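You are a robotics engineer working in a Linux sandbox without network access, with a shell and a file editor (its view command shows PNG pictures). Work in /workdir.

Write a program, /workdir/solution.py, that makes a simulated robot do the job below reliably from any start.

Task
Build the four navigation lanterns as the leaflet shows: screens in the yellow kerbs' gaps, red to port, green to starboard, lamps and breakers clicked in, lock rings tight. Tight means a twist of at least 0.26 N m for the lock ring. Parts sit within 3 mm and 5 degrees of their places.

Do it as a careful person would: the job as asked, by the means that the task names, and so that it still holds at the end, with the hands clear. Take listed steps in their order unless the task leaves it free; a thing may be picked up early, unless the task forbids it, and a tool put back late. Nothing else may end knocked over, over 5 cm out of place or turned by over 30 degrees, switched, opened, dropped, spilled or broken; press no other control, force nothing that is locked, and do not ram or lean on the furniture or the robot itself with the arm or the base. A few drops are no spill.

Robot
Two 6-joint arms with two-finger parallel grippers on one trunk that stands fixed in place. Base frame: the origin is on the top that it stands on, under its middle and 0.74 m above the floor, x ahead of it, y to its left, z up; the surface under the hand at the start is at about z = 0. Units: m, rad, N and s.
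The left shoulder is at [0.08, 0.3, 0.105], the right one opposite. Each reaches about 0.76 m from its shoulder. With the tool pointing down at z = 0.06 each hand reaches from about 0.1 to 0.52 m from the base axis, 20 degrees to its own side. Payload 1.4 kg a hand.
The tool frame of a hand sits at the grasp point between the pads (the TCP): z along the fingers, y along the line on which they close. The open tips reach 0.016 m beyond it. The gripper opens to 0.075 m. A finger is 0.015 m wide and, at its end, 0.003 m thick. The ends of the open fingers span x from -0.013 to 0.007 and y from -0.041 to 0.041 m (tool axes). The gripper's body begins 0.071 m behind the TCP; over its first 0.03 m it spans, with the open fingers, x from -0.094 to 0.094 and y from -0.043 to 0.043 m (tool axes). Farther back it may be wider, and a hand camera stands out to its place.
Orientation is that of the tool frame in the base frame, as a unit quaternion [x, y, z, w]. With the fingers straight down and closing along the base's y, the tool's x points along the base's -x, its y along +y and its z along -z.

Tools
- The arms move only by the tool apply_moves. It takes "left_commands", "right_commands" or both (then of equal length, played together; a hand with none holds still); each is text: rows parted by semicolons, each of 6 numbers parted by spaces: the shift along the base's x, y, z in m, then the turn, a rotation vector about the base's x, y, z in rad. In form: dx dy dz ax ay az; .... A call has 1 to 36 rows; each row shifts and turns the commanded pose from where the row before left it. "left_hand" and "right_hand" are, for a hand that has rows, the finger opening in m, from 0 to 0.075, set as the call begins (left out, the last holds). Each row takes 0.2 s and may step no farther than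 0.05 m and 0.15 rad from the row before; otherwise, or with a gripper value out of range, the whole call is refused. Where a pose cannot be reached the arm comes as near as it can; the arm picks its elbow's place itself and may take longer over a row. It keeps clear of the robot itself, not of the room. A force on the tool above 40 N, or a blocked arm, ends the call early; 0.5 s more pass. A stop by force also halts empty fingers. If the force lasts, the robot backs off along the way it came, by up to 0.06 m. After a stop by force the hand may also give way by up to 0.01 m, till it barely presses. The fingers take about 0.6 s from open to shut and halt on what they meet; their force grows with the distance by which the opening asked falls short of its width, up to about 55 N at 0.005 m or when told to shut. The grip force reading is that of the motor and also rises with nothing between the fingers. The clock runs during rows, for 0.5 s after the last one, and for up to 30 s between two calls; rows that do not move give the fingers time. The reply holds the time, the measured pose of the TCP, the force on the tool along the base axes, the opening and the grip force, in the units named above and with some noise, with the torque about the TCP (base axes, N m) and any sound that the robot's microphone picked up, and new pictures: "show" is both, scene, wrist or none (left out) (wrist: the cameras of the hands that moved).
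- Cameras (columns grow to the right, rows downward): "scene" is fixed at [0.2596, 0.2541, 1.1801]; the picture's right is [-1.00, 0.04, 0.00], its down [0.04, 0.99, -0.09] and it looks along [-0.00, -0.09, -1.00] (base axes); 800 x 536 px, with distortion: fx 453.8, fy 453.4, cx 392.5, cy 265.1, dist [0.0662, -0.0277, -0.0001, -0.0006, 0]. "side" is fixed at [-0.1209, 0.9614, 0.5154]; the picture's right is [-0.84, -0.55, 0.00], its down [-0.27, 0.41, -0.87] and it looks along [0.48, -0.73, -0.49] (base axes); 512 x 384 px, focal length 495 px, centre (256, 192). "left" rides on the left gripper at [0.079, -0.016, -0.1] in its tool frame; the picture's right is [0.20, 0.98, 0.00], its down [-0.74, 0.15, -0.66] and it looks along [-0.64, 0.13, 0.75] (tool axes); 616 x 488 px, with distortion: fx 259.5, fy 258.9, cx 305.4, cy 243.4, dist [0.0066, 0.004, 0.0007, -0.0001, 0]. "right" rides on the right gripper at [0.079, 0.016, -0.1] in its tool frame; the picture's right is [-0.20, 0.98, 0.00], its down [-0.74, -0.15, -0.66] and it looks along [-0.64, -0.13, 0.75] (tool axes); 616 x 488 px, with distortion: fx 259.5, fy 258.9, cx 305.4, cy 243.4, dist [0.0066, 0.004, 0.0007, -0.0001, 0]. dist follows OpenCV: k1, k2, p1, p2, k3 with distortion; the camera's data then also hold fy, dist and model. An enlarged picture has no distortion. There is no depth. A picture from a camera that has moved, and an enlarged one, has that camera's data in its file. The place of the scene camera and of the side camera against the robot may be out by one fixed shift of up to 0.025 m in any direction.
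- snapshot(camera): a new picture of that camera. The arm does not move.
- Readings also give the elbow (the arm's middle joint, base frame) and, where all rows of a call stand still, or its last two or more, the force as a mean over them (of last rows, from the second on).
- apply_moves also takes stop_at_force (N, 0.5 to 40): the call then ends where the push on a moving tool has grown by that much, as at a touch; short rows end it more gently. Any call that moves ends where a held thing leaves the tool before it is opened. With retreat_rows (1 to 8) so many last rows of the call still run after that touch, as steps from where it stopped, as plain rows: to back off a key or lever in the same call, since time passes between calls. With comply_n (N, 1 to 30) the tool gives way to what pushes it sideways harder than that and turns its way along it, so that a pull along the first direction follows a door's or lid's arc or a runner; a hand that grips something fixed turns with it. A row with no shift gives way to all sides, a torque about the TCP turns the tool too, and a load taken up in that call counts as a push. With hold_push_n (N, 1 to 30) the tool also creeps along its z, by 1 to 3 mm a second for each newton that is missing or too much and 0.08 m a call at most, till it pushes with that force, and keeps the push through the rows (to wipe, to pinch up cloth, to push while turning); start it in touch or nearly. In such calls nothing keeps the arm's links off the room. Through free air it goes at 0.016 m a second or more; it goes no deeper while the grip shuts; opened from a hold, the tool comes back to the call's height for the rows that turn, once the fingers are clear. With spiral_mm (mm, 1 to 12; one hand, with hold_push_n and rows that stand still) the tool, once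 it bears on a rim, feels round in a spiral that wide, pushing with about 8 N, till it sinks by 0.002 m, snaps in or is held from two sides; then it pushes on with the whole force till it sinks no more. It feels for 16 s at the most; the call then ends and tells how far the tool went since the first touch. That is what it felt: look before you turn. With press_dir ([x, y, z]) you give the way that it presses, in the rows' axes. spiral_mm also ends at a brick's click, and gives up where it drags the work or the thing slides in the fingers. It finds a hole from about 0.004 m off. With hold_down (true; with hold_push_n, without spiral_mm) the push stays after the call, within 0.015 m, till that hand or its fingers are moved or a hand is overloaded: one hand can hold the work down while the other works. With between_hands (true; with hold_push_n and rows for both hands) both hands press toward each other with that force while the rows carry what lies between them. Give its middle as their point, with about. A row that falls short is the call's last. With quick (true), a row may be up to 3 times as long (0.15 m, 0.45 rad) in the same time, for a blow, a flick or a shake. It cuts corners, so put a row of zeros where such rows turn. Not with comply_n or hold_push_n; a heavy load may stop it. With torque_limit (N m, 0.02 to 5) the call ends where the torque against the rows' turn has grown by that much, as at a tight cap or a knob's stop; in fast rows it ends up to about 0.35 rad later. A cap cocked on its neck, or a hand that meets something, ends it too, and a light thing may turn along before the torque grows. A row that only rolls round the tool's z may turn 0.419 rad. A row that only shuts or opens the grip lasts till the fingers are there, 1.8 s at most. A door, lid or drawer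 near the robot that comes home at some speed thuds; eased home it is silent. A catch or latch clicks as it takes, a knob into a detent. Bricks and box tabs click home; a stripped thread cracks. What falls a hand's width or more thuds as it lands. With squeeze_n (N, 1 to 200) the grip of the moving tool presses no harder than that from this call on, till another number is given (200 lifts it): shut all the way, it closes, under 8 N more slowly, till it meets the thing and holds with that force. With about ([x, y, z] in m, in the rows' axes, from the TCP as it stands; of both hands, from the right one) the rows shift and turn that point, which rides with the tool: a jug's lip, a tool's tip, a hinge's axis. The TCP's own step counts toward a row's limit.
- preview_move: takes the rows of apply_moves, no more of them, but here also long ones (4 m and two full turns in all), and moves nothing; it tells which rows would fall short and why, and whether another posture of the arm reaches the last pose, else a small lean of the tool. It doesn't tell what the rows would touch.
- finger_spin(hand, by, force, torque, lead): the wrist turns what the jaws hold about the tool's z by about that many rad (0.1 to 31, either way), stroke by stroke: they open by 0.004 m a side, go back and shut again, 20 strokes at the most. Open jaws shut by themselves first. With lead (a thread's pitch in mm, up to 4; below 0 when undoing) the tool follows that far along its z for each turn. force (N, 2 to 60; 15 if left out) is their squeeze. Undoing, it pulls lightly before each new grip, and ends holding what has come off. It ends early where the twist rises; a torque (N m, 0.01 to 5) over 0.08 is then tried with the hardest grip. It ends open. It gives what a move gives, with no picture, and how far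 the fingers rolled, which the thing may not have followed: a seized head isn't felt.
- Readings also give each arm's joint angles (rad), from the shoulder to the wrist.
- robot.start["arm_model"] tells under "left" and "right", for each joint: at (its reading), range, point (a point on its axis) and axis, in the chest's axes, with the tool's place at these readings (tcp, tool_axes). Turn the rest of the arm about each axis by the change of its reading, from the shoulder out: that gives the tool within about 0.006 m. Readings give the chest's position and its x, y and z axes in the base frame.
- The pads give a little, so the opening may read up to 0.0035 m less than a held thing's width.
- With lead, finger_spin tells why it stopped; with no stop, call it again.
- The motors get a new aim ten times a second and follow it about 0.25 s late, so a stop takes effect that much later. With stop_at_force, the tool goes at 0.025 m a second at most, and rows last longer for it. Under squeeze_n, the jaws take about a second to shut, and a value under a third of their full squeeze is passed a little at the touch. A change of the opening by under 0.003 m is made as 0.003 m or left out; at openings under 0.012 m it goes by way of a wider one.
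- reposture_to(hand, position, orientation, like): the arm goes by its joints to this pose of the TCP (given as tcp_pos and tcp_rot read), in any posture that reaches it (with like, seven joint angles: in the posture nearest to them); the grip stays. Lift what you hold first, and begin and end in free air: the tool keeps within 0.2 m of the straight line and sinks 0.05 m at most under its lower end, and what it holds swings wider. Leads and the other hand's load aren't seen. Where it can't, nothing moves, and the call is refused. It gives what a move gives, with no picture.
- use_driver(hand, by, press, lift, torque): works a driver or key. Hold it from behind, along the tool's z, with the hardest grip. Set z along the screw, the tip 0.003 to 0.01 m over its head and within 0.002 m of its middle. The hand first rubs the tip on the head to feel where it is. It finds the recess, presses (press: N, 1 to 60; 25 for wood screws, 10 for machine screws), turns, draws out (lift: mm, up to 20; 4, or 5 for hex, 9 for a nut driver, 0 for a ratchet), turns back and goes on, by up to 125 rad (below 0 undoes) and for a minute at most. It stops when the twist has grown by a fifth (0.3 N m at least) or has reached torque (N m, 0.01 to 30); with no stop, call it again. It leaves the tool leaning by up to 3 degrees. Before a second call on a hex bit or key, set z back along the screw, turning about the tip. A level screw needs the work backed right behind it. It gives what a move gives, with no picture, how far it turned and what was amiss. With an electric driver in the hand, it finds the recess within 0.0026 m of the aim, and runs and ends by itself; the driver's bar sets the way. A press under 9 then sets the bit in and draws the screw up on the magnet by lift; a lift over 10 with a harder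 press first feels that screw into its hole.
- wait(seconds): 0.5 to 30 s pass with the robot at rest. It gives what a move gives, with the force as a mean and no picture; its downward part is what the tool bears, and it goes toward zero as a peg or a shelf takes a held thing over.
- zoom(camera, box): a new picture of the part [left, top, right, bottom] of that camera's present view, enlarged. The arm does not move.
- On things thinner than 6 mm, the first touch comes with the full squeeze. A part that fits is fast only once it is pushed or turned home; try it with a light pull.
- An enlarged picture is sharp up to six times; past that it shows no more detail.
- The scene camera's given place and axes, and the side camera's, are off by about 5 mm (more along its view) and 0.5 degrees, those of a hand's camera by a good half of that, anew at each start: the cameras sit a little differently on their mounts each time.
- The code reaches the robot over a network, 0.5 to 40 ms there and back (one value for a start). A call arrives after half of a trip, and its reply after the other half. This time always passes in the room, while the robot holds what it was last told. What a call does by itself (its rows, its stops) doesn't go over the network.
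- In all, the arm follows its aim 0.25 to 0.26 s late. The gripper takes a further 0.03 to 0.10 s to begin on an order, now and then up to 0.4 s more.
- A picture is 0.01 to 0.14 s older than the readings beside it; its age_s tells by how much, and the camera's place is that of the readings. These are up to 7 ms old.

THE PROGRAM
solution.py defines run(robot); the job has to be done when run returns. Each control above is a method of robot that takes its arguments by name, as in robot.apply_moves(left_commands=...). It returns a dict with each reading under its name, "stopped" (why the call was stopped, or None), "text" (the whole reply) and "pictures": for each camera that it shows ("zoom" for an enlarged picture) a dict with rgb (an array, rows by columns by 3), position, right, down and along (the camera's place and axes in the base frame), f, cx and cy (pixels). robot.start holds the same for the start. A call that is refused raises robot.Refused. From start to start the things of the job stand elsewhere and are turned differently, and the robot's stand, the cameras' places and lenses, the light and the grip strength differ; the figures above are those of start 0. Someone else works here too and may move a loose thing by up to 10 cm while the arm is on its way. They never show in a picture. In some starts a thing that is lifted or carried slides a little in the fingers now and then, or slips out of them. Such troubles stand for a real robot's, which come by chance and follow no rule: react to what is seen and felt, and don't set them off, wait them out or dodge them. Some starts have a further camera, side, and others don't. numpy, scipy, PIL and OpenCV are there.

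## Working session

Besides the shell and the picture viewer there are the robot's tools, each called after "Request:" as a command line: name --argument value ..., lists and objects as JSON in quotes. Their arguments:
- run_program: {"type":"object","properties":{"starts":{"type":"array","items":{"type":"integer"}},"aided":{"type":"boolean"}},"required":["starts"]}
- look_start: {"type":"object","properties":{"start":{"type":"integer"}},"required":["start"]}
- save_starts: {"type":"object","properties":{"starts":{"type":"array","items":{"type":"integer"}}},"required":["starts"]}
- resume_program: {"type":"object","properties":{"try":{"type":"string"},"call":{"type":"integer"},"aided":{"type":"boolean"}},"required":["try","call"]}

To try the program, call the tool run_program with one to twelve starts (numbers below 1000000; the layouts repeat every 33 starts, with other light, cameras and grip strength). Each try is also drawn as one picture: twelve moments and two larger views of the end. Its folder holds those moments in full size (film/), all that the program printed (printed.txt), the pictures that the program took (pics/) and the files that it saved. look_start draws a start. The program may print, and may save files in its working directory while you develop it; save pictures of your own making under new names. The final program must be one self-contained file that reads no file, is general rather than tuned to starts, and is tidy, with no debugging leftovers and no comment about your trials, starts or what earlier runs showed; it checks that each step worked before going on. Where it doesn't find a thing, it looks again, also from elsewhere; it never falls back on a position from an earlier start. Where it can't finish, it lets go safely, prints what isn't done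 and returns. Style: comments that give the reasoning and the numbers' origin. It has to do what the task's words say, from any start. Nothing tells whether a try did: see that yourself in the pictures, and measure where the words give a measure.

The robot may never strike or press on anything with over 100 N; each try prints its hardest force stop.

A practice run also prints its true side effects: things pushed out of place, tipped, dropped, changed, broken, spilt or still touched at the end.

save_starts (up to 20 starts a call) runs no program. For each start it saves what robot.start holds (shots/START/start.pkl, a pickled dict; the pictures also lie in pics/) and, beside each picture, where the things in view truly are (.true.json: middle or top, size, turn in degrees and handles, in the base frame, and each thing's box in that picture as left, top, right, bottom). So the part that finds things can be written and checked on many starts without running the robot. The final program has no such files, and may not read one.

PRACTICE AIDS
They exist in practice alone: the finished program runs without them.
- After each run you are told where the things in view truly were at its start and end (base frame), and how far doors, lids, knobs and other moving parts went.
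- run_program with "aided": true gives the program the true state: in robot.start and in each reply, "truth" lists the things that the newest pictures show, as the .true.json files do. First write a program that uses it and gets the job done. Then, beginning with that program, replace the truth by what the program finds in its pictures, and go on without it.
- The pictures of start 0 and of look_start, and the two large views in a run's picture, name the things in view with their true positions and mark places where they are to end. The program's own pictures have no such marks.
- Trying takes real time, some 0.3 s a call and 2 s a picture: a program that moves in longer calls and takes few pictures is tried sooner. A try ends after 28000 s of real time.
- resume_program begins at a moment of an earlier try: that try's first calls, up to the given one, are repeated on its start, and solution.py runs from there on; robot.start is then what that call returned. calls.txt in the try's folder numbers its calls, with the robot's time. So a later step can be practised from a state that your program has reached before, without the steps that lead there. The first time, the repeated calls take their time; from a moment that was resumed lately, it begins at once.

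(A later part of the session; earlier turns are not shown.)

Request:
run_program --starts '[244,245,246,247,248,249,250,251,252,253,254,255]'

```text
start 244: the program ran to its end; ended at 2022 s after 1371 calls; force stops 0; side effects: none; picture: runs/028_start244/film.png
truly, at the start (base frame, m): wide light screen middle [0.406, 0.506, 0.018], turned 149.0 degrees; red lantern lens middle [0.478, 0.026, 0.025], turned -84.0 degrees; narrow light screen middle [0.29, 0.631, 0.018], turned 74.0 degrees; clear lantern lens middle [0.141, 0.044, 0.025], turned 29.0 degrees; medium light screen middle [0.47, 0.554, 0.018], turned 87.0 degrees; clear lantern lens middle [0.43, -0.121, 0.025], turned -2.0 degrees; wide light screen middle [0.378, 0.6, 0.018], turned 137.0 degrees; green lantern lens middle [0.548, -0.133, 0.025], turned -153.0 degrees; lantern lamp middle [0.308, 0.44, 0.009], turned 13.0 degrees; lock ring middle [0.091, 0.459, 0.007], turned -60.0 degrees; three amp blade breaker middle [0.15, -0.165, 0.022], turned -105.0 degrees; lantern lamp middle [0.355, 0.68, 0.009], turned 177.0 degrees; lock ring middle [0.469, 0.191, 0.007], turned -122.0 degrees; ten amp blade breaker middle [0.173, -0.078, 0.022], turned -105.0 degrees; lantern lamp middle [0.074, 0.589, 0.009], turned 82.0 degrees; lock ring middle [0.378, 0.392, 0.007], turned 142.0 degrees
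truly, at the end (base frame, m): wide light screen middle [0.332, 0.281, 0.054], turned -124.0 degrees; red lantern lens middle [0.334, 0.285, 0.061], turned -58.0 degrees; narrow light screen middle [0.323, 0.194, 0.054], turned -180.0 degrees; clear lantern lens middle [0.334, 0.195, 0.061], turned 94.0 degrees; medium light screen middle [0.338, 0.105, 0.054], turned 0.0 degrees; clear lantern lens middle [0.334, 0.105, 0.061], turned 175.0 degrees; wide light screen middle [0.331, 0.018, 0.054], turned 124.0 degrees; green lantern lens middle [0.333, 0.015, 0.061], turned -165.0 degrees; lantern lamp middle [0.334, 0.015, 0.047], turned 20.0 degrees; lock ring middle [0.334, 0.105, 0.036], turned -116.0 degrees; three amp blade breaker middle [0.278, 0.015, 0.039], turned -89.0 degrees; lantern lamp middle [0.334, 0.105, 0.047], turned 17.0 degrees; lock ring middle [0.334, 0.195, 0.036], turned -59.0 degrees; ten amp blade breaker middle [0.278, 0.195, 0.039], turned -92.0 degrees; lantern lamp middle [0.334, 0.195, 0.047], turned 74.0 degrees; lock ring middle [0.334, 0.285, 0.036], turned 86.0 degrees
All four lanterns are built.

start 245: the program ran to its end; ended at 2671 s after 1724 calls; force stops 0; side effects: none; picture: runs/028_start245/film.png
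truly, at the start (base frame, m): wide light screen middle [0.453, 0.579, 0.018], turned -69.0 degrees; red lantern lens middle [0.048, 0.103, 0.025], turned 86.0 degrees; narrow light screen middle [0.384, 0.327, 0.018], turned 56.0 degrees; clear lantern lens middle [0.146, -0.19, 0.025], turned -33.0 degrees; medium light screen middle [0.627, 0.407, 0.018], turned 108.0 degrees; clear lantern lens middle [0.359, -0.047, 0.025], turned 80.0 degrees; wide light screen middle [0.406, 0.371, 0.018], turned -120.0 degrees; green lantern lens middle [0.274, -0.089, 0.025], turned 32.0 degrees; lantern lamp middle [0.302, 0.346, 0.009], turned -95.0 degrees; lock ring middle [0.477, 0.037, 0.007], turned -177.0 degrees; three amp blade breaker middle [0.127, -0.03, 0.022], turned -118.0 degrees; lantern lamp middle [0.661, 0.22, 0.009], turned -170.0 degrees; lock ring middle [0.765, 0.226, 0.007], turned 153.0 degrees; ten amp blade breaker middle [0.169, 0.05, 0.022], turned -118.0 degrees; lantern lamp middle [0.576, 0.203, 0.009], turned -87.0 degrees; lock ring middle [0.718, 0.421, 0.007], turned -74.0 degrees
truly, at the end (base frame, m): wide light screen middle [0.318, 0.061, 0.054], turned 79.0 degrees; red lantern lens middle [0.509, 0.248, 0.061], turned -53.0 degrees; narrow light screen middle [0.438, 0.192, 0.054], turned 136.0 degrees; clear lantern lens middle [0.381, 0.121, 0.061], turned 162.0 degrees; medium light screen middle [0.385, 0.116, 0.054], turned -45.0 degrees; clear lantern lens middle [0.445, 0.184, 0.061], turned 80.0 degrees; wide light screen middle [0.506, 0.247, 0.054], turned -169.0 degrees; green lantern lens middle [0.317, 0.057, 0.061], turned 78.0 degrees; lantern lamp middle [0.445, 0.185, 0.047], turned 80.0 degrees; lock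 ring middle [0.508, 0.248, 0.036], turned 142.0 degrees; three amp blade breaker middle [0.278, 0.097, 0.039], turned -133.0 degrees; lantern lamp middle [0.381, 0.121, 0.047], turned -22.0 degrees; lock ring middle [0.381, 0.121, 0.036], turned 144.0 degrees; ten amp blade breaker middle [0.405, 0.224, 0.039], turned -136.0 degrees; lantern lamp middle [0.317, 0.057, 0.047], turned 66.0 degrees; lock ring middle [0.317, 0.057, 0.036], turned -122.0 degrees
port lamp: the part does not click in
port lamp: the part does not click in
port lamp: the part does not click in
All four lanterns are built.

start 246: the program ran to its end; ended at 2426 s after 1616 calls; force stops 1, the hardest at 40 N; side effects: none; picture: runs/028_start246/film.png
truly, at the start (base frame, m): wide light screen middle [0.363, 0.215, 0.018], turned 103.0 degrees; red lantern lens middle [0.617, -0.36, 0.025], turned 151.0 degrees; narrow light screen middle [-0.066, 0.086, 0.018], turned 58.0 degrees; clear lantern lens middle [0.648, -0.247, 0.025], turned 50.0 degrees; medium light screen middle [0.531, -0.074, 0.018], turned -44.0 degrees; clear lantern lens middle [0.59, -0.182, 0.025], turned -59.0 degrees; wide light screen middle [0.196, -0.165, 0.018], turned -103.0 degrees; green lantern lens middle [0.779, -0.224, 0.025], turned -147.0 degrees; lantern lamp middle [0.29, 0.045, 0.009], turned 79.0 degrees; lock ring middle [0.414, -0.032, 0.007], turned -37.0 degrees; three amp blade breaker middle [0.422, -0.462, 0.022], turned -21.0 degrees; lantern lamp middle [0.294, 0.149, 0.009], turned -84.0 degrees; lock ring middle [0.137, 0.129, 0.007], turned -1.0 degrees; ten amp blade breaker middle [0.337, -0.431, 0.022], turned -21.0 degrees; lantern lamp middle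 [0.0, 0.175, 0.009], turned 131.0 degrees; lock ring middle [0.221, 0.351, 0.007], turned 100.0 degrees
truly, at the end (base frame, m): wide light screen middle [0.506, -0.248, 0.054], turned 169.0 degrees; red lantern lens middle [0.317, -0.057, 0.061], turned -157.0 degrees; narrow light screen middle [0.374, -0.13, 0.054], turned -135.0 degrees; clear lantern lens middle [0.445, -0.185, 0.061], turned 109.0 degrees; medium light screen middle [0.448, -0.181, 0.054], turned 45.0 degrees; clear lantern lens middle [0.381, -0.122, 0.061], turned -45.0 degrees; wide light screen middle [0.317, -0.061, 0.054], turned -79.0 degrees; green lantern lens middle [0.508, -0.249, 0.061], turned 142.0 degrees; lantern lamp middle [0.445, -0.185, 0.047], turned -95.0 degrees; lock ring middle [0.381, -0.121, 0.036], turned -18.0 degrees; three amp blade breaker middle [0.469, -0.288, 0.039], turned 134.0 degrees; lantern lamp middle [0.317, -0.057, 0.047], turned 39.0 degrees; lock ring middle [0.445, -0.185, 0.036], turned 2.0 degrees; ten amp blade breaker middle [0.342, -0.161, 0.039], turned 134.0 degrees; lantern lamp middle [0.508, -0.248, 0.047], turned -134.0 degrees; lock ring middle [0.317, -0.057, 0.036], turned -91.0 degrees
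starboard lens: the green lens is not where it was
starboard lens: the right arm stopped: stopped in row 2 (right hand): the force on the tool passed its limit at 40 N (the readings are from after the stop); the commanded pose is now the measured one
starboard lens: the green lens lies beyond the reach of that grip
starboard lens: the fingers came down on something at the green lens
starboard lens: the green lens lies beyond the reach of that grip
starboard lens: the fingers came down on something at the green lens
port lock ring: the fingers came down on something at the black lock ring
stern breaker: the fingers came down on something at the orange breaker
starboard lens: the green lens is not where it was
starboard lens: the green lens lies beyond the reach of that grip
starboard lock ring: the fingers came down on something
All four lanterns are built.

start 247: the program ran to its end; ended at 1997 s after 1346 calls; force stops 0; side effects: none; picture: runs/028_start247/film.png
truly, at the start (base frame, m): wide light screen middle [0.172, 0.184, 0.018], turned 62.0 degrees; red lantern lens middle [0.6, -0.605, 0.025], turned -88.0 degrees; narrow light screen middle [0.52, 0.133, 0.018], turned 25.0 degrees; clear lantern lens middle [0.451, -0.495, 0.025], turned -114.0 degrees; medium light screen middle [0.153, 0.125, 0.018], turned -17.0 degrees; clear lantern lens middle [0.453, -0.733, 0.025], turned -117.0 degrees; wide light screen middle [0.374, 0.028, 0.018], turned 32.0 degrees; green lantern lens middle [0.43, -0.346, 0.025], turned 174.0 degrees; lantern lamp middle [0.424, -0.026, 0.009], turned 7.0 degrees; lock ring middle [0.173, -0.252, 0.007], turned 65.0 degrees; three amp blade breaker middle [0.246, -0.627, 0.022], turned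 -87.0 degrees; lantern lamp middle [0.442, -0.125, 0.009], turned 150.0 degrees; lock ring middle [0.497, 0.207, 0.007], turned -131.0 degrees; ten amp blade breaker middle [0.241, -0.537, 0.022], turned -87.0 degrees; lantern lamp middle [0.413, 0.148, 0.009], turned -154.0 degrees; lock ring middle [0.439, 0.331, 0.007], turned 1.0 degrees
truly, at the end (base frame, m): wide light screen middle [0.331, -0.382, 0.054], turned 124.0 degrees; red lantern lens middle [0.335, -0.115, 0.061], turned -62.0 degrees; narrow light screen middle [0.323, -0.206, 0.054], turned -180.0 degrees; clear lantern lens middle [0.334, -0.205, 0.061], turned -99.0 degrees; medium light screen middle [0.339, -0.295, 0.054], turned 0.0 degrees; clear lantern lens middle [0.335, -0.295, 0.061], turned -73.0 degrees; wide light screen middle [0.332, -0.119, 0.054], turned -125.0 degrees; green lantern lens middle [0.334, -0.386, 0.061], turned -152.0 degrees; lantern lamp middle [0.334, -0.385, 0.047], turned -138.0 degrees; lock ring middle [0.334, -0.115, 0.036], turned 174.0 degrees; three amp blade breaker middle [0.278, -0.385, 0.039], turned -89.0 degrees; lantern lamp middle [0.334, -0.205, 0.047], turned 2.0 degrees; lock ring middle [0.334, -0.295, 0.036], turned 102.0 degrees; ten amp blade breaker middle [0.278, -0.205, 0.039], turned -90.0 degrees; lantern lamp middle [0.334, -0.115, 0.047], turned 52.0 degrees; lock ring middle [0.334, -0.385, 0.036], turned 142.0 degrees
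All four lanterns are built.

start 248: the program ran to its end; ended at 1834 s after 1308 calls; force stops 0; side effects: none; picture: runs/028_start248/film.png
truly, at the start (base frame, m): wide light screen middle [0.376, -0.03, 0.018], turned 95.0 degrees; red lantern lens middle [0.235, -0.76, 0.025], turned -23.0 degrees; narrow light screen middle [0.305, 0.229, 0.018], turned -13.0 degrees; clear lantern lens middle [0.467, -0.708, 0.025], turned -6.0 degrees; medium light screen middle [0.196, -0.079, 0.018], turned 77.0 degrees; clear lantern lens middle [0.387, -0.731, 0.025], turned -123.0 degrees; wide light screen middle [0.146, -0.018, 0.018], turned 59.0 degrees; green lantern lens middle [0.22, -0.201, 0.025], turned -117.0 degrees; lantern lamp middle [0.051, -0.104, 0.009], turned 28.0 degrees; lock ring middle [0.124, 0.094, 0.007], turned -160.0 degrees; three amp blade breaker middle [0.314, -0.581, 0.022], turned -112.0 degrees; lantern lamp middle [0.374, 0.095, 0.009], turned -100.0 degrees; lock ring middle [0.571, 0.11, 0.007], turned -144.0 degrees; ten amp blade breaker middle [0.348, -0.497, 0.022], turned -112.0 degrees; lantern lamp middle [0.439, -0.111, 0.009], turned -103.0 degrees; lock ring middle [0.456, 0.071, 0.007], turned -84.0 degrees
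truly, at the end (base frame, m): wide light screen middle [0.331, -0.117, 0.054], turned -124.0 degrees; red lantern lens middle [0.334, -0.115, 0.061], turned 79.0 degrees; narrow light screen middle [0.323, -0.206, 0.054], turned -177.0 degrees; clear lantern lens middle [0.334, -0.296, 0.061], turned 38.0 degrees; medium light screen middle [0.338, -0.296, 0.054], turned 0.0 degrees; clear lantern lens middle [0.333, -0.205, 0.061], turned -64.0 degrees; green lantern lens middle [0.334, -0.385, 0.061], turned -173.0 degrees; lantern lamp middle [0.334, -0.205, 0.047], turned 137.0 degrees; lock ring middle [0.334, -0.115, 0.036], turned -173.0 degrees; three amp blade breaker middle [0.278, -0.385, 0.039], turned -90.0 degrees; lantern lamp middle [0.334, -0.115, 0.047], turned 90.0 degrees; lock ring middle [0.334, -0.385, 0.036], turned -154.0 degrees; ten amp blade breaker middle [0.278, -0.205, 0.039], turned -91.0 degrees; lantern lamp middle [0.334, -0.385, 0.047], turned 44.0 degrees; lock ring middle [0.334, -0.205, 0.036], turned -140.0 degrees; five amp blade breaker middle [0.278, -0.295, 0.039], turned -90.0 degrees
All four lanterns are built.

start 249: the program ran to its end; ended at 2028 s after 1338 calls; force stops 0; side effects: none; picture: runs/028_start249/film.png
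truly, at the start (base frame, m): wide light screen middle [0.178, -0.048, 0.018], turned -38.0 degrees; red lantern lens middle [0.071, -0.1, 0.025], turned -171.0 degrees; narrow light screen middle [0.473, 0.34, 0.018], turned -99.0 degrees; clear lantern lens middle [0.437, -0.255, 0.025], turned -99.0 degrees; medium light screen middle [0.56, 0.36, 0.018], turned 129.0 degrees; clear lantern lens middle [0.263, -0.5, 0.025], turned -27.0 degrees; wide light screen middle [0.255, 0.601, 0.018], turned -53.0 degrees; green lantern lens middle [0.165, -0.121, 0.025], turned 130.0 degrees; lantern lamp middle [0.422, 0.221, 0.009], turned 143.0 degrees; lock ring middle [0.421, 0.06, 0.007], turned 37.0 degrees; three amp blade breaker middle [0.23, -0.349, 0.022], turned -92.0 degrees; lantern lamp middle [0.166, 0.416, 0.009], turned 106.0 degrees; lock ring middle [0.408, 0.316, 0.007], turned 91.0 degrees; ten amp blade breaker middle [0.233, -0.259, 0.022], turned -92.0 degrees; lantern lamp middle [0.127, 0.098, 0.009], turned -21.0 degrees; lock ring middle [0.39, 0.429, 0.007], turned 9.0 degrees
truly, at the end (base frame, m): wide light screen middle [0.332, 0.181, 0.054], turned -124.0 degrees; red lantern lens middle [0.334, 0.185, 0.061], turned -115.0 degrees; narrow light screen middle [0.324, 0.094, 0.054], turned 180.0 degrees; clear lantern lens middle [0.334, 0.095, 0.061], turned -9.0 degrees; medium light screen middle [0.339, 0.006, 0.054], turned -1.0 degrees; clear lantern lens middle [0.334, 0.005, 0.061], turned 17.0 degrees; wide light screen middle [0.332, -0.083, 0.054], turned 124.0 degrees; green lantern lens middle [0.334, -0.085, 0.061], turned 104.0 degrees; lantern lamp middle [0.334, 0.005, 0.047], turned 176.0 degrees; lock ring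 middle [0.334, 0.095, 0.036], turned 72.0 degrees; three amp blade breaker middle [0.278, 0.185, 0.039], turned 90.0 degrees; lantern lamp middle [0.334, 0.095, 0.047], turned 71.0 degrees; lock ring middle [0.334, 0.185, 0.036], turned 67.0 degrees; ten amp blade breaker middle [0.278, 0.095, 0.039], turned -90.0 degrees; lantern lamp middle [0.334, 0.185, 0.047], turned 115.0 degrees; lock ring middle [0.334, -0.085, 0.036], turned -105.0 degrees
All four lanterns are built.

start 250: the program ran to its end; ended at 2015 s after 1423 calls; force stops 0; side effects: none; picture: runs/028_start250/film.png
truly, at the start (base frame, m): wide light screen middle [0.414, 0.375, 0.018], turned -159.0 degrees; red lantern lens middle [0.084, -0.155, 0.025], turned 126.0 degrees; narrow light screen middle [0.357, 0.071, 0.018], turned 145.0 degrees; clear lantern lens middle [0.306, -0.561, 0.025], turned -122.0 degrees; medium light screen middle [0.325, 0.146, 0.018], turned -80.0 degrees; clear lantern lens middle [0.438, -0.416, 0.025], turned -68.0 degrees; wide light screen middle [0.185, -0.176, 0.018], turned 17.0 degrees; green lantern lens middle [0.492, -0.163, 0.025], turned 113.0 degrees; lantern lamp middle [0.494, 0.172, 0.009], turned -112.0 degrees; lock ring middle [0.458, 0.039, 0.007], turned 173.0 degrees; three amp blade breaker middle [0.211, -0.54, 0.022], turned -81.0 degrees; lantern lamp middle [0.199, 0.016, 0.009], turned 98.0 degrees; lock ring middle [0.415, 0.15, 0.007], turned 145.0 degrees; ten amp blade breaker middle [0.198, -0.451, 0.022], turned -81.0 degrees; lantern lamp middle [0.145, 0.337, 0.009], turned 112.0 degrees; lock ring middle [0.339, 0.395, 0.007], turned -112.0 degrees
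truly, at the end (base frame, m): wide light screen middle [0.331, -0.018, 0.054], turned -124.0 degrees; red lantern lens middle [0.334, -0.015, 0.061], turned -133.0 degrees; narrow light screen middle [0.322, -0.105, 0.054], turned -180.0 degrees; clear lantern lens middle [0.334, -0.195, 0.061], turned -77.0 degrees; medium light screen middle [0.339, -0.196, 0.054], turned 0.0 degrees; clear lantern lens middle [0.334, -0.106, 0.061], turned -53.0 degrees; wide light screen middle [0.332, -0.283, 0.054], turned 124.0 degrees; green lantern lens middle [0.334, -0.285, 0.061], turned 146.0 degrees; lantern lamp middle [0.334, -0.195, 0.047], turned 114.0 degrees; lock ring middle [0.334, -0.195, 0.036], turned 102.0 degrees; three amp blade breaker middle [0.278, -0.285, 0.039], turned -92.0 degrees; lantern lamp middle [0.334, -0.105, 0.047], turned 119.0 degrees; lock ring middle [0.334, -0.015, 0.036], turned 103.0 degrees; ten amp blade breaker middle [0.278, -0.105, 0.039], turned -91.0 degrees; lantern lamp middle [0.334, -0.285, 0.047], turned 99.0 degrees; lock ring middle [0.334, -0.285, 0.036], turned 57.0 degrees
starboard lamp: no arm can bring the part there
starboard lamp: no arm can bring the part there
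All four lanterns are built.

start 251: the program ran to its end; ended at 1912 s after 1307 calls; force stops 0; side effects: none; picture: runs/028_start251/film.png
truly, at the start (base frame, m): wide light screen middle [0.113, 0.065, 0.018], turned -172.0 degrees; red lantern lens middle [0.443, -0.4, 0.025], turned -170.0 degrees; narrow light screen middle [0.398, -0.028, 0.018], turned 18.0 degrees; clear lantern lens middle [0.464, -0.227, 0.025], turned -103.0 degrees; medium light screen middle [0.456, -0.3, 0.018], turned -18.0 degrees; clear lantern lens middle [0.13, -0.371, 0.025], turned 10.0 degrees; wide light screen middle [0.364, 0.319, 0.018], turned -161.0 degrees; green lantern lens middle [0.515, -0.56, 0.025], turned 18.0 degrees; lantern lamp middle [0.075, -0.132, 0.009], turned 44.0 degrees; lock ring middle [0.154, -0.225, 0.007], turned -102.0 degrees; three amp blade breaker middle [0.296, -0.614, 0.022], turned -70.0 degrees; lantern lamp middle [0.142, 0.132, 0.009], turned -12.0 degrees; lock ring middle [0.33, 0.09, 0.007], turned -78.0 degrees; ten amp blade breaker middle [0.265, -0.529, 0.022], turned -70.0 degrees; lantern lamp middle [0.453, -0.117, 0.009], turned -137.0 degrees; lock ring middle [0.438, 0.127, 0.007], turned -147.0 degrees
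truly, at the end (base frame, m): wide light screen middle [0.333, -0.119, 0.054], turned -124.0 degrees; red lantern lens middle [0.334, -0.115, 0.061], turned -101.0 degrees; narrow light screen middle [0.324, -0.206, 0.054], turned 180.0 degrees; clear lantern lens middle [0.334, -0.205, 0.061], turned -179.0 degrees; medium light screen middle [0.339, -0.296, 0.054], turned 0.0 degrees; clear lantern lens middle [0.334, -0.295, 0.061], turned -95.0 degrees; wide light screen middle [0.333, -0.383, 0.054], turned 124.0 degrees; green lantern lens middle [0.334, -0.385, 0.061], turned 36.0 degrees; lantern lamp middle [0.334, -0.115, 0.047], turned 174.0 degrees; lock ring middle [0.334, -0.295, 0.036], turned -23.0 degrees; three amp blade breaker middle [0.278, -0.385, 0.039], turned -91.0 degrees; lantern lamp middle [0.334, -0.385, 0.047], turned -27.0 degrees; lock ring middle [0.334, -0.115, 0.036], turned -46.0 degrees; ten amp blade breaker middle [0.278, -0.205, 0.039], turned -90.0 degrees; lantern lamp middle [0.334, -0.295, 0.047], turned -49.0 degrees; lock ring middle [0.334, -0.385, 0.036], turned 23.0 degrees
All four lanterns are built.

start 252: the program ran to its end; ended at 2218 s after 1457 calls; force stops 0; side effects: none; picture: runs/028_start252/film.png
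truly, at the start (base frame, m): wide light screen middle [0.601, 0.662, 0.018], turned -80.0 degrees; red lantern lens middle [0.447, -0.287, 0.025], turned -80.0 degrees; narrow light screen middle [0.161, 0.552, 0.018], turned -15.0 degrees; clear lantern lens middle [0.131, -0.017, 0.025], turned 177.0 degrees; medium light screen middle [0.432, 0.419, 0.018], turned -90.0 degrees; clear lantern lens middle [0.065, 0.125, 0.025], turned 105.0 degrees; wide light screen middle [0.154, 0.419, 0.018], turned -157.0 degrees; green lantern lens middle [0.448, 0.016, 0.025], turned -115.0 degrees; lantern lamp middle [0.164, 0.733, 0.009], turned -98.0 degrees; lock ring middle [0.455, 0.233, 0.007], turned -178.0 degrees; three amp blade breaker middle [0.279, -0.13, 0.022], turned -59.0 degrees; lantern lamp middle [0.108, 0.531, 0.009], turned 107.0 degrees; lock ring middle [0.562, 0.575, 0.007], turned -168.0 degrees; ten amp blade breaker middle [0.232, -0.054, 0.022], turned -59.0 degrees; lantern lamp middle [0.375, 0.79, 0.009], turned -121.0 degrees; lock ring middle [0.343, 0.604, 0.007], turned -66.0 degrees
truly, at the end (base frame, m): wide light screen middle [0.331, 0.117, 0.054], turned 124.0 degrees; red lantern lens middle [0.334, 0.385, 0.061], turned 51.0 degrees; narrow light screen middle [0.323, 0.295, 0.054], turned -179.0 degrees; clear lantern lens middle [0.334, 0.204, 0.061], turned -108.0 degrees; medium light screen middle [0.339, 0.204, 0.054], turned 1.0 degrees; clear lantern lens middle [0.335, 0.295, 0.061], turned 165.0 degrees; wide light screen middle [0.332, 0.381, 0.054], turned -124.0 degrees; green lantern lens middle [0.333, 0.115, 0.061], turned -155.0 degrees; lantern lamp middle [0.334, 0.205, 0.047], turned -8.0 degrees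; lock ring middle [0.334, 0.295, 0.036], turned -113.0 degrees; three amp blade breaker middle [0.278, 0.115, 0.039], turned -91.0 degrees; lantern lamp middle [0.334, 0.385, 0.047], turned 77.0 degrees; lock ring middle [0.334, 0.115, 0.036], turned 139.0 degrees; ten amp blade breaker middle [0.278, 0.295, 0.039], turned 87.0 degrees; lantern lamp middle [0.334, 0.115, 0.047], turned 20.0 degrees; lock ring middle [0.334, 0.385, 0.036], turned -109.0 degrees
starboard lock ring: the fingers came down on something at the black lock ring
All four lanterns are built.

start 253: the program ran to its end; ended at 2022 s after 1388 calls; force stops 0; side effects: none; picture: runs/028_start253/film.png
truly, at the start (base frame, m): wide light screen middle [0.34, 0.168, 0.018], turned 75.0 degrees; red lantern lens middle [0.092, -0.543, 0.025], turned -8.0 degrees; narrow light screen middle [0.439, -0.074, 0.018], turned -109.0 degrees; clear lantern lens middle [0.449, -0.422, 0.025], turned 54.0 degrees; medium light screen middle [0.198, 0.241, 0.018], turned -115.0 degrees; clear lantern lens middle [0.16, -0.309, 0.025], turned 25.0 degrees; wide light screen middle [0.441, 0.19, 0.018], turned -39.0 degrees; green lantern lens middle [0.297, -0.555, 0.025], turned 174.0 degrees; lantern lamp middle [0.117, -0.049, 0.009], turned -117.0 degrees; lock ring middle [0.462, -0.303, 0.007], turned 169.0 degrees; three amp blade breaker middle [0.177, -0.539, 0.022], turned -92.0 degrees; lantern lamp middle [0.175, 0.136, 0.009], turned -61.0 degrees; lock ring middle [0.442, 0.017, 0.007], turned -24.0 degrees; ten amp blade breaker middle [0.18, -0.449, 0.022], turned -92.0 degrees; lantern lamp middle [0.141, -0.126, 0.009], turned 39.0 degrees; lock ring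 middle [0.326, 0.06, 0.007], turned -77.0 degrees
truly, at the end (base frame, m): wide light screen middle [0.331, -0.118, 0.054], turned -124.0 degrees; red lantern lens middle [0.333, -0.115, 0.061], turned 139.0 degrees; narrow light screen middle [0.323, -0.206, 0.054], turned -180.0 degrees; clear lantern lens middle [0.334, -0.206, 0.061], turned 69.0 degrees; medium light screen middle [0.339, -0.295, 0.054], turned 0.0 degrees; clear lantern lens middle [0.334, -0.295, 0.061], turned -34.0 degrees; wide light screen middle [0.332, -0.382, 0.054], turned 123.0 degrees; green lantern lens middle [0.334, -0.385, 0.061], turned 162.0 degrees; lantern lamp middle [0.334, -0.205, 0.047], turned 150.0 degrees; lock ring middle [0.334, -0.205, 0.036], turned -112.0 degrees; three amp blade breaker middle [0.278, -0.385, 0.039], turned -90.0 degrees; lantern lamp middle [0.334, -0.115, 0.047], turned 139.0 degrees; lock ring middle [0.334, -0.385, 0.036], turned 87.0 degrees; ten amp blade breaker middle [0.278, -0.205, 0.039], turned -92.0 degrees; lantern lamp middle [0.334, -0.295, 0.047], turned 93.0 degrees; lock ring middle [0.334, -0.115, 0.036], turned -15.0 degrees
stern lock ring: the fingers came down on something at the black lock ring
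All four lanterns are built.

start 254: the program ran to its end; ended at 2225 s after 1419 calls; force stops 0; side effects: none; picture: runs/028_start254/film.png
truly, at the start (base frame, m): wide light screen middle [0.26, 0.768, 0.018], turned 80.0 degrees; red lantern lens middle [0.467, -0.095, 0.025], turned 155.0 degrees; narrow light screen middle [0.489, 0.714, 0.018], turned -36.0 degrees; clear lantern lens middle [0.337, -0.211, 0.025], turned -156.0 degrees; medium light screen middle [0.429, 0.27, 0.018], turned -86.0 degrees; clear lantern lens middle [0.125, -0.126, 0.025], turned 110.0 degrees; wide light screen middle [0.144, 0.362, 0.018], turned -13.0 degrees; green lantern lens middle [0.439, 0.159, 0.025], turned 137.0 degrees; lantern lamp middle [0.043, 0.556, 0.009], turned -8.0 degrees; lock ring middle [0.422, 0.34, 0.007], turned 164.0 degrees; three amp blade breaker middle [0.243, -0.085, 0.022], turned -96.0 degrees; lantern lamp middle [0.365, 0.712, 0.009], turned 153.0 degrees; lock ring middle [0.097, 0.71, 0.007], turned -129.0 degrees; ten amp blade breaker middle [0.253, 0.005, 0.022], turned -96.0 degrees; lantern lamp middle [0.199, 0.329, 0.009], turned 157.0 degrees; lock ring middle [0.484, 0.636, 0.007], turned 39.0 degrees
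truly, at the end (base frame, m): wide light screen middle [0.333, 0.382, 0.054], turned -125.0 degrees; red lantern lens middle [0.335, 0.385, 0.061], turned -104.0 degrees; narrow light screen middle [0.323, 0.294, 0.054], turned -180.0 degrees; clear lantern lens middle [0.334, 0.205, 0.061], turned -36.0 degrees; medium light screen middle [0.339, 0.204, 0.054], turned 0.0 degrees; clear lantern lens middle [0.335, 0.295, 0.061], turned -144.0 degrees; green lantern lens middle [0.334, 0.115, 0.061], turned 157.0 degrees; lantern lamp middle [0.334, 0.385, 0.047], turned 77.0 degrees; lock ring middle [0.334, 0.385, 0.036], turned 177.0 degrees; three amp blade breaker middle [0.278, 0.115, 0.039], turned -90.0 degrees; lantern lamp middle [0.334, 0.295, 0.047], turned 139.0 degrees; lock ring middle [0.334, 0.205, 0.036], turned 117.0 degrees; ten amp blade breaker middle [0.278, 0.295, 0.039], turned -91.0 degrees; lantern lamp middle [0.334, 0.205, 0.047], turned -140.0 degrees; lock ring middle [0.334, 0.115, 0.036], turned -62.0 degrees; five amp blade breaker middle [0.278, 0.205, 0.039], turned -91.0 degrees
All four lanterns are built.

start 255: the program ran to its end; ended at 1989 s after 1317 calls; force stops 0; side effects: none; picture: runs/028_start255/film.png
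truly, at the start (base frame, m): wide light screen middle [0.419, 0.002, 0.018], turned 35.0 degrees; red lantern lens middle [0.303, -0.629, 0.025], turned -42.0 degrees; narrow light screen middle [0.098, 0.1, 0.018], turned 117.0 degrees; clear lantern lens middle [0.551, -0.552, 0.025], turned 77.0 degrees; medium light screen middle [0.416, -0.172, 0.018], turned 103.0 degrees; clear lantern lens middle [0.355, -0.405, 0.025], turned 119.0 degrees; wide light screen middle [0.301, 0.289, 0.018], turned -169.0 degrees; green lantern lens middle [0.432, -0.315, 0.025], turned 102.0 degrees; lantern lamp middle [0.165, 0.104, 0.009], turned 103.0 degrees; lock ring middle [0.432, 0.083, 0.007], turned -32.0 degrees; three amp blade breaker middle [0.156, -0.459, 0.022], turned -119.0 degrees; lantern lamp middle [0.493, 0.262, 0.009], turned 168.0 degrees; lock ring middle [0.449, 0.423, 0.007], turned -36.0 degrees; ten amp blade breaker middle [0.2, -0.38, 0.022], turned -119.0 degrees; lantern lamp middle [0.169, -0.184, 0.009], turned -153.0 degrees; lock ring middle [0.377, 0.251, 0.007], turned -130.0 degrees
truly, at the end (base frame, m): wide light screen middle [0.332, -0.019, 0.054], turned -124.0 degrees; red lantern lens middle [0.334, -0.015, 0.061], turned 74.0 degrees; clear lantern lens middle [0.334, -0.195, 0.061], turned 137.0 degrees; medium light screen middle [0.341, -0.195, 0.054], turned 0.0 degrees; clear lantern lens middle [0.334, -0.105, 0.061], turned 134.0 degrees; wide light screen middle [0.332, -0.283, 0.054], turned 124.0 degrees; green lantern lens middle [0.334, -0.285, 0.061], turned 136.0 degrees; lock ring middle [0.334, -0.015, 0.036], turned -26.0 degrees; three amp blade breaker middle [0.278, -0.285, 0.039], turned -91.0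 degrees; lantern lamp middle [0.334, -0.195, 0.047], turned 137.0 degrees; lock ring middle [0.334, -0.285, 0.036], turned 165.0 degrees; ten amp blade breaker middle [0.278, -0.105, 0.039], turned 90.0 degrees; lantern lamp middle [0.334, -0.285, 0.047], turned -51.0 degrees; lock ring middle [0.334, -0.105, 0.036], turned 131.0 degrees; five amp blade breaker middle [0.278, -0.195, 0.039], turned -91.0 degrees; lantern lamp middle [0.334, -0.015, 0.047], turned -151.0 degrees
All four lanterns are built.
```

```bash
cd /workdir && cmp solution.py runs/028_start244/solution.py && echo same && grep -n "DEBUG\|open(\|pickle\|start [0-9]\|trial" solution.py; ls runs/028_start246/film | tr '\n' ' '; python - <<'E'
import cv2,numpy as np,glob
tiles=[]
for s in range(244,256):
    f=sorted(glob.glob(f'runs/028_start{s}/film/*.png')+glob.glob(f'runs/028_start{s}/film/*.jpg'))
    f=[x for x in f if 'end' not in x and 'left' not in x and 'right' not in x] or f
    im=cv2.imread(f[-1]);im=cv2.resize(im,(640,429),interpolation=cv2.INTER_AREA)
    cv2.putText(im,f'{s} {f[-1].split("/")[-1]}',(5,20),0,.6,(0,255,255),2);tiles.append(im)
cv2.imwrite('tmp/m.png',np.vstack([np.hstack(tiles[i:i+3]) for i in range(0,12,3)]))
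E
```

```text
same
00_0s.png 01_156s.png 02_382s.png 03_718s.png 04_1108s.png 05_1263s.png 06_1351s.png 07_1674s.png 08_1998s.png 09_2150s.png 10_2213s.png 11_2426s.png 
```

View /workdir/tmp/m.png

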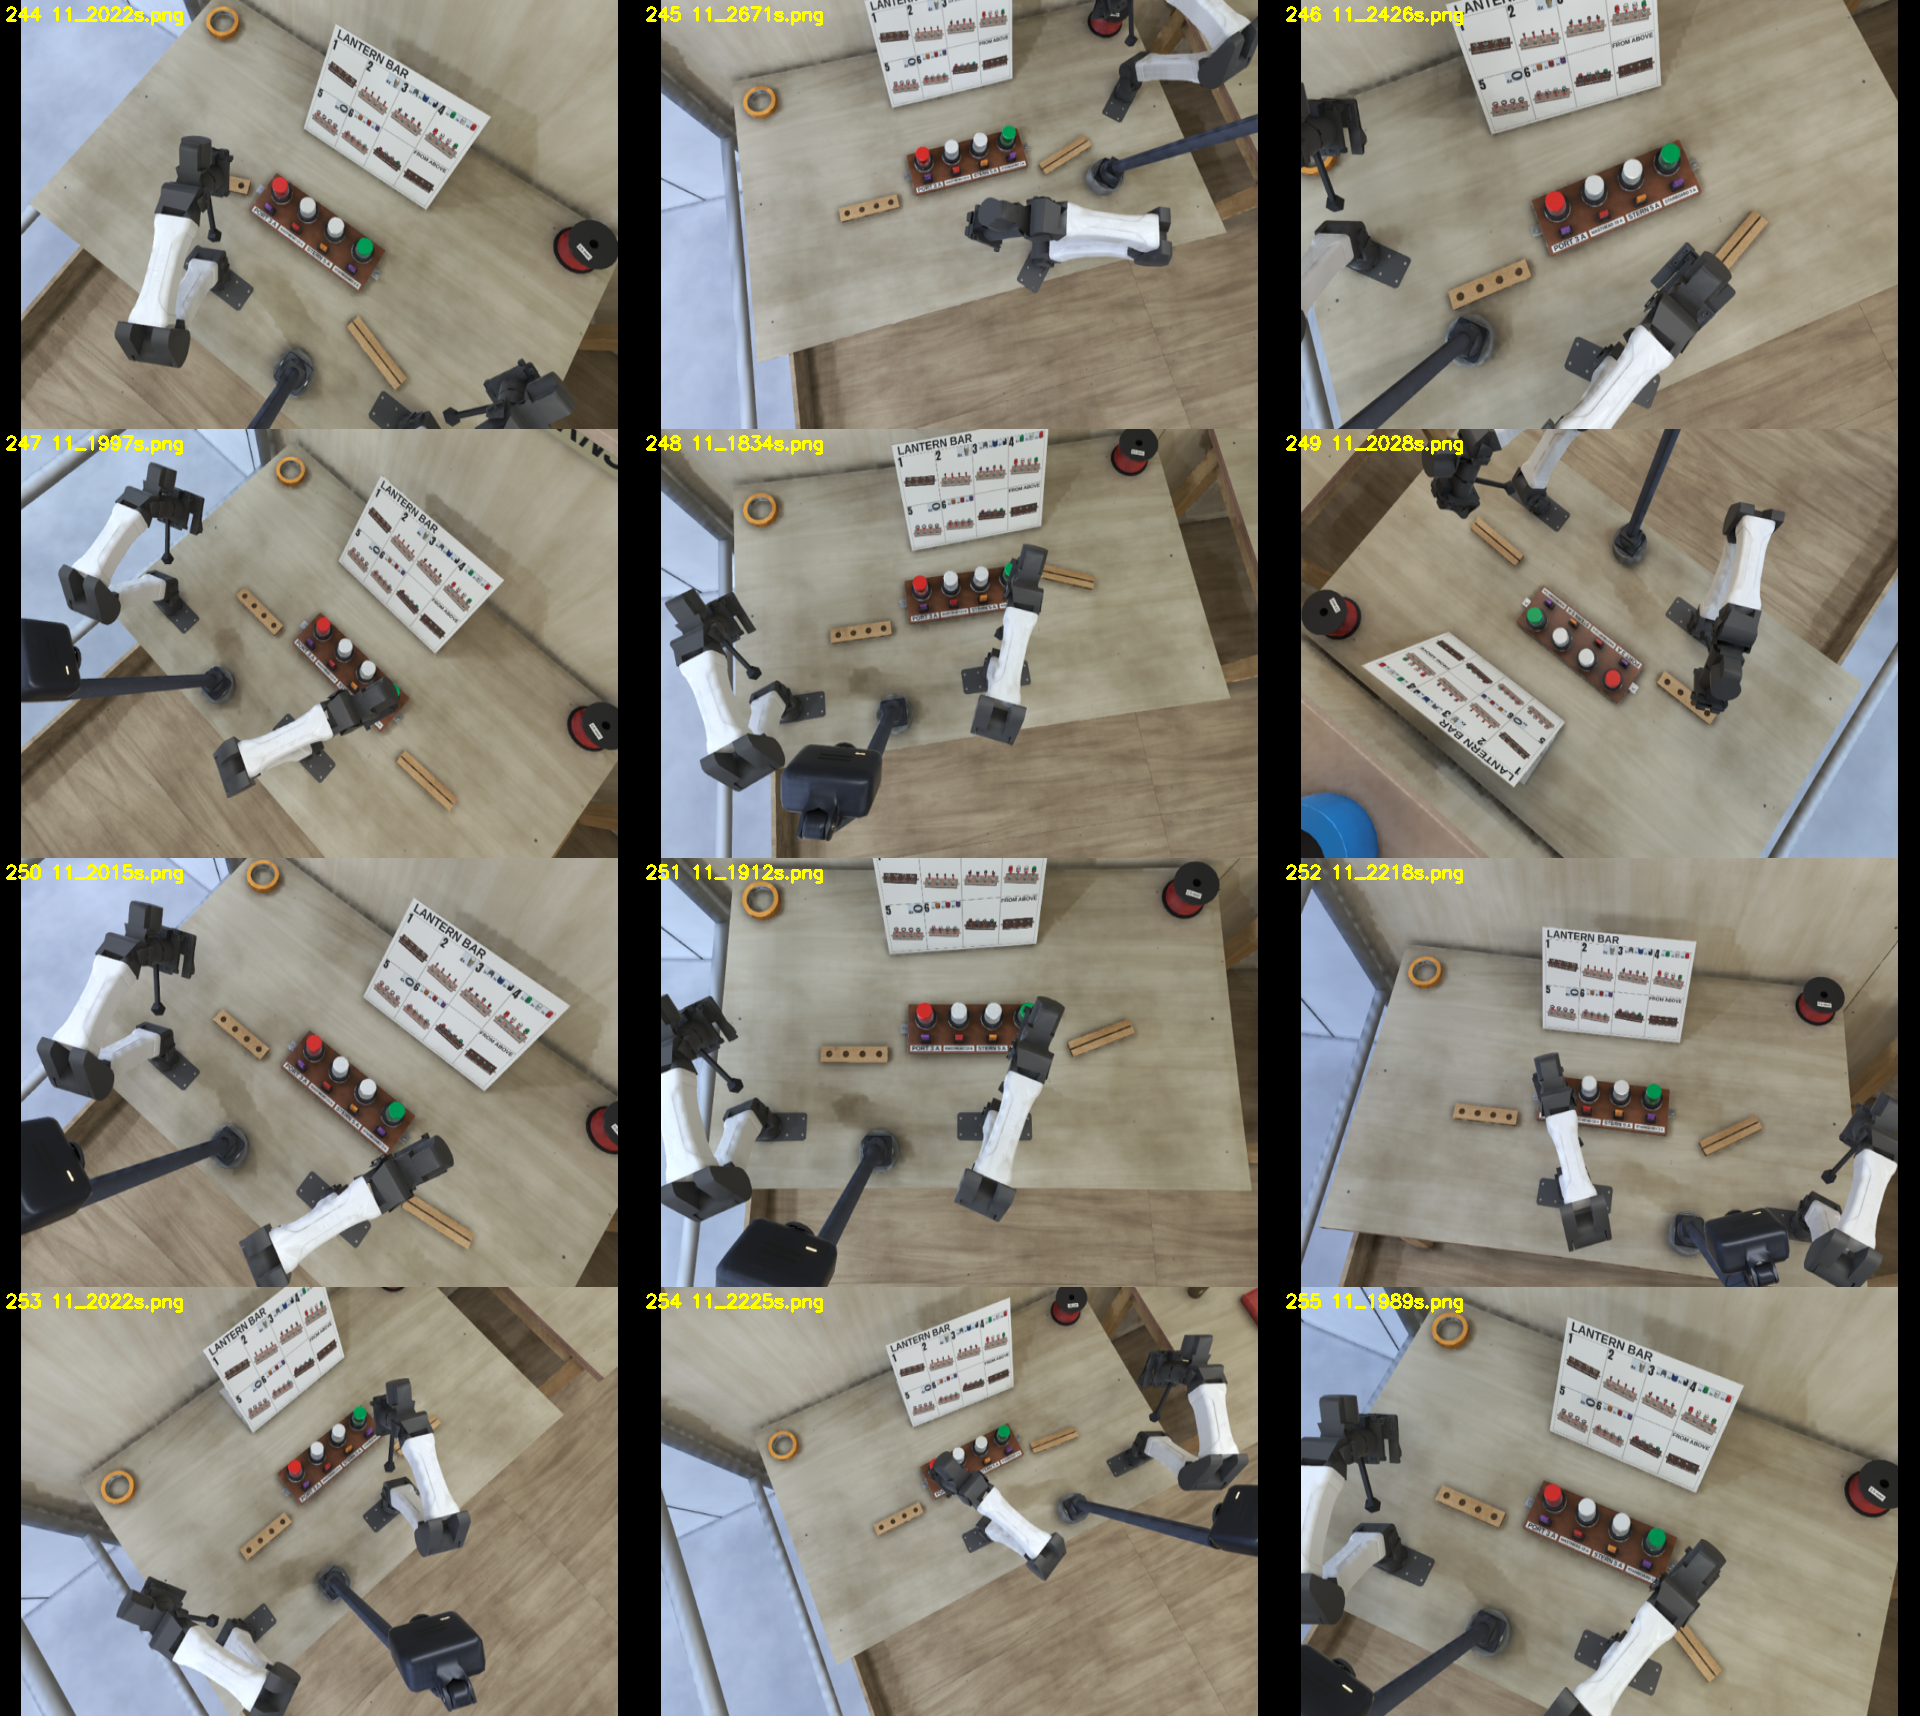

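View /workdir/runs/028_start246/film.png

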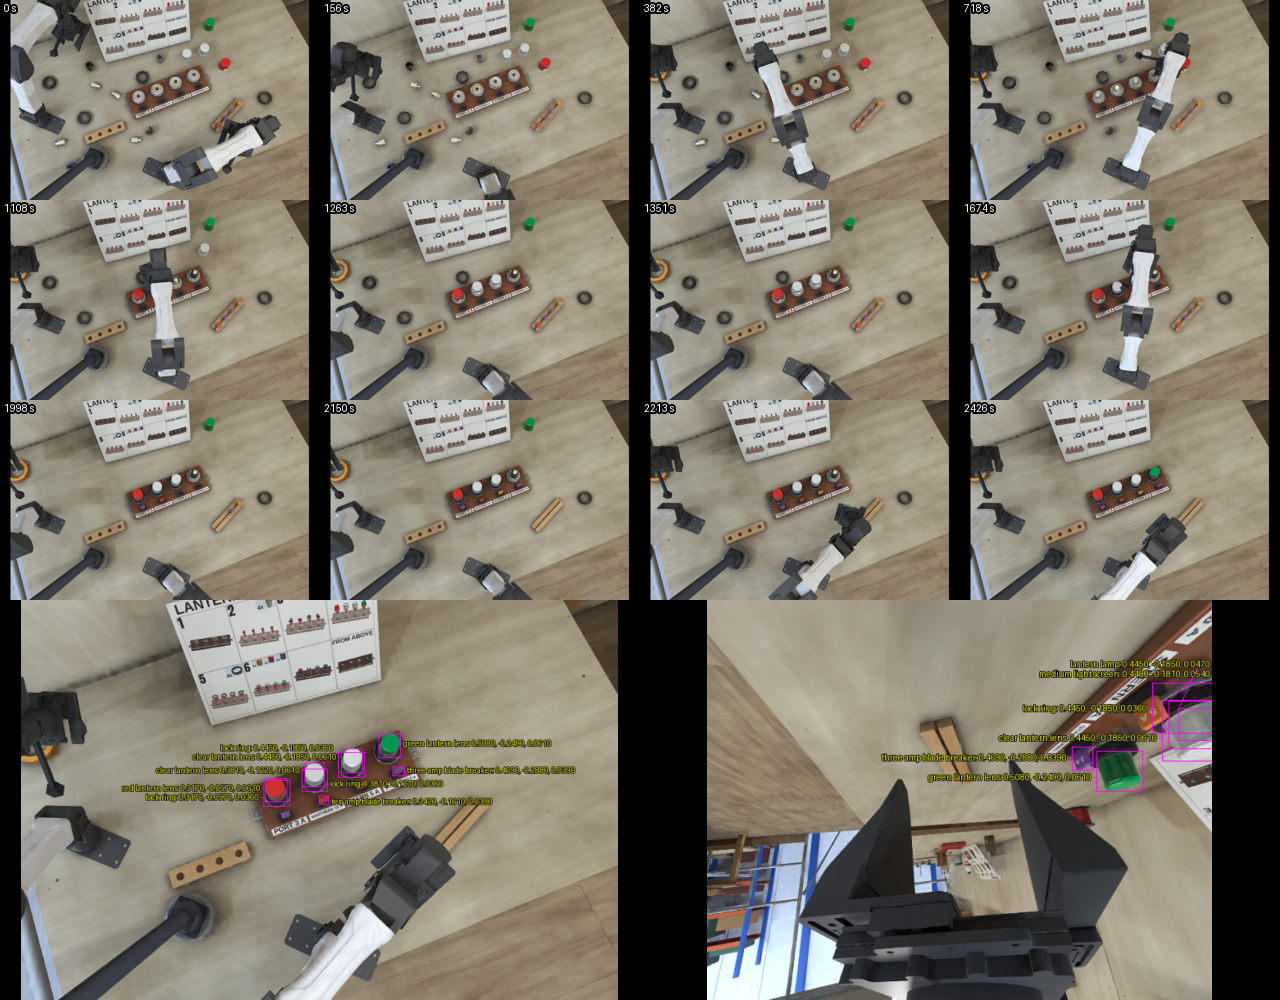

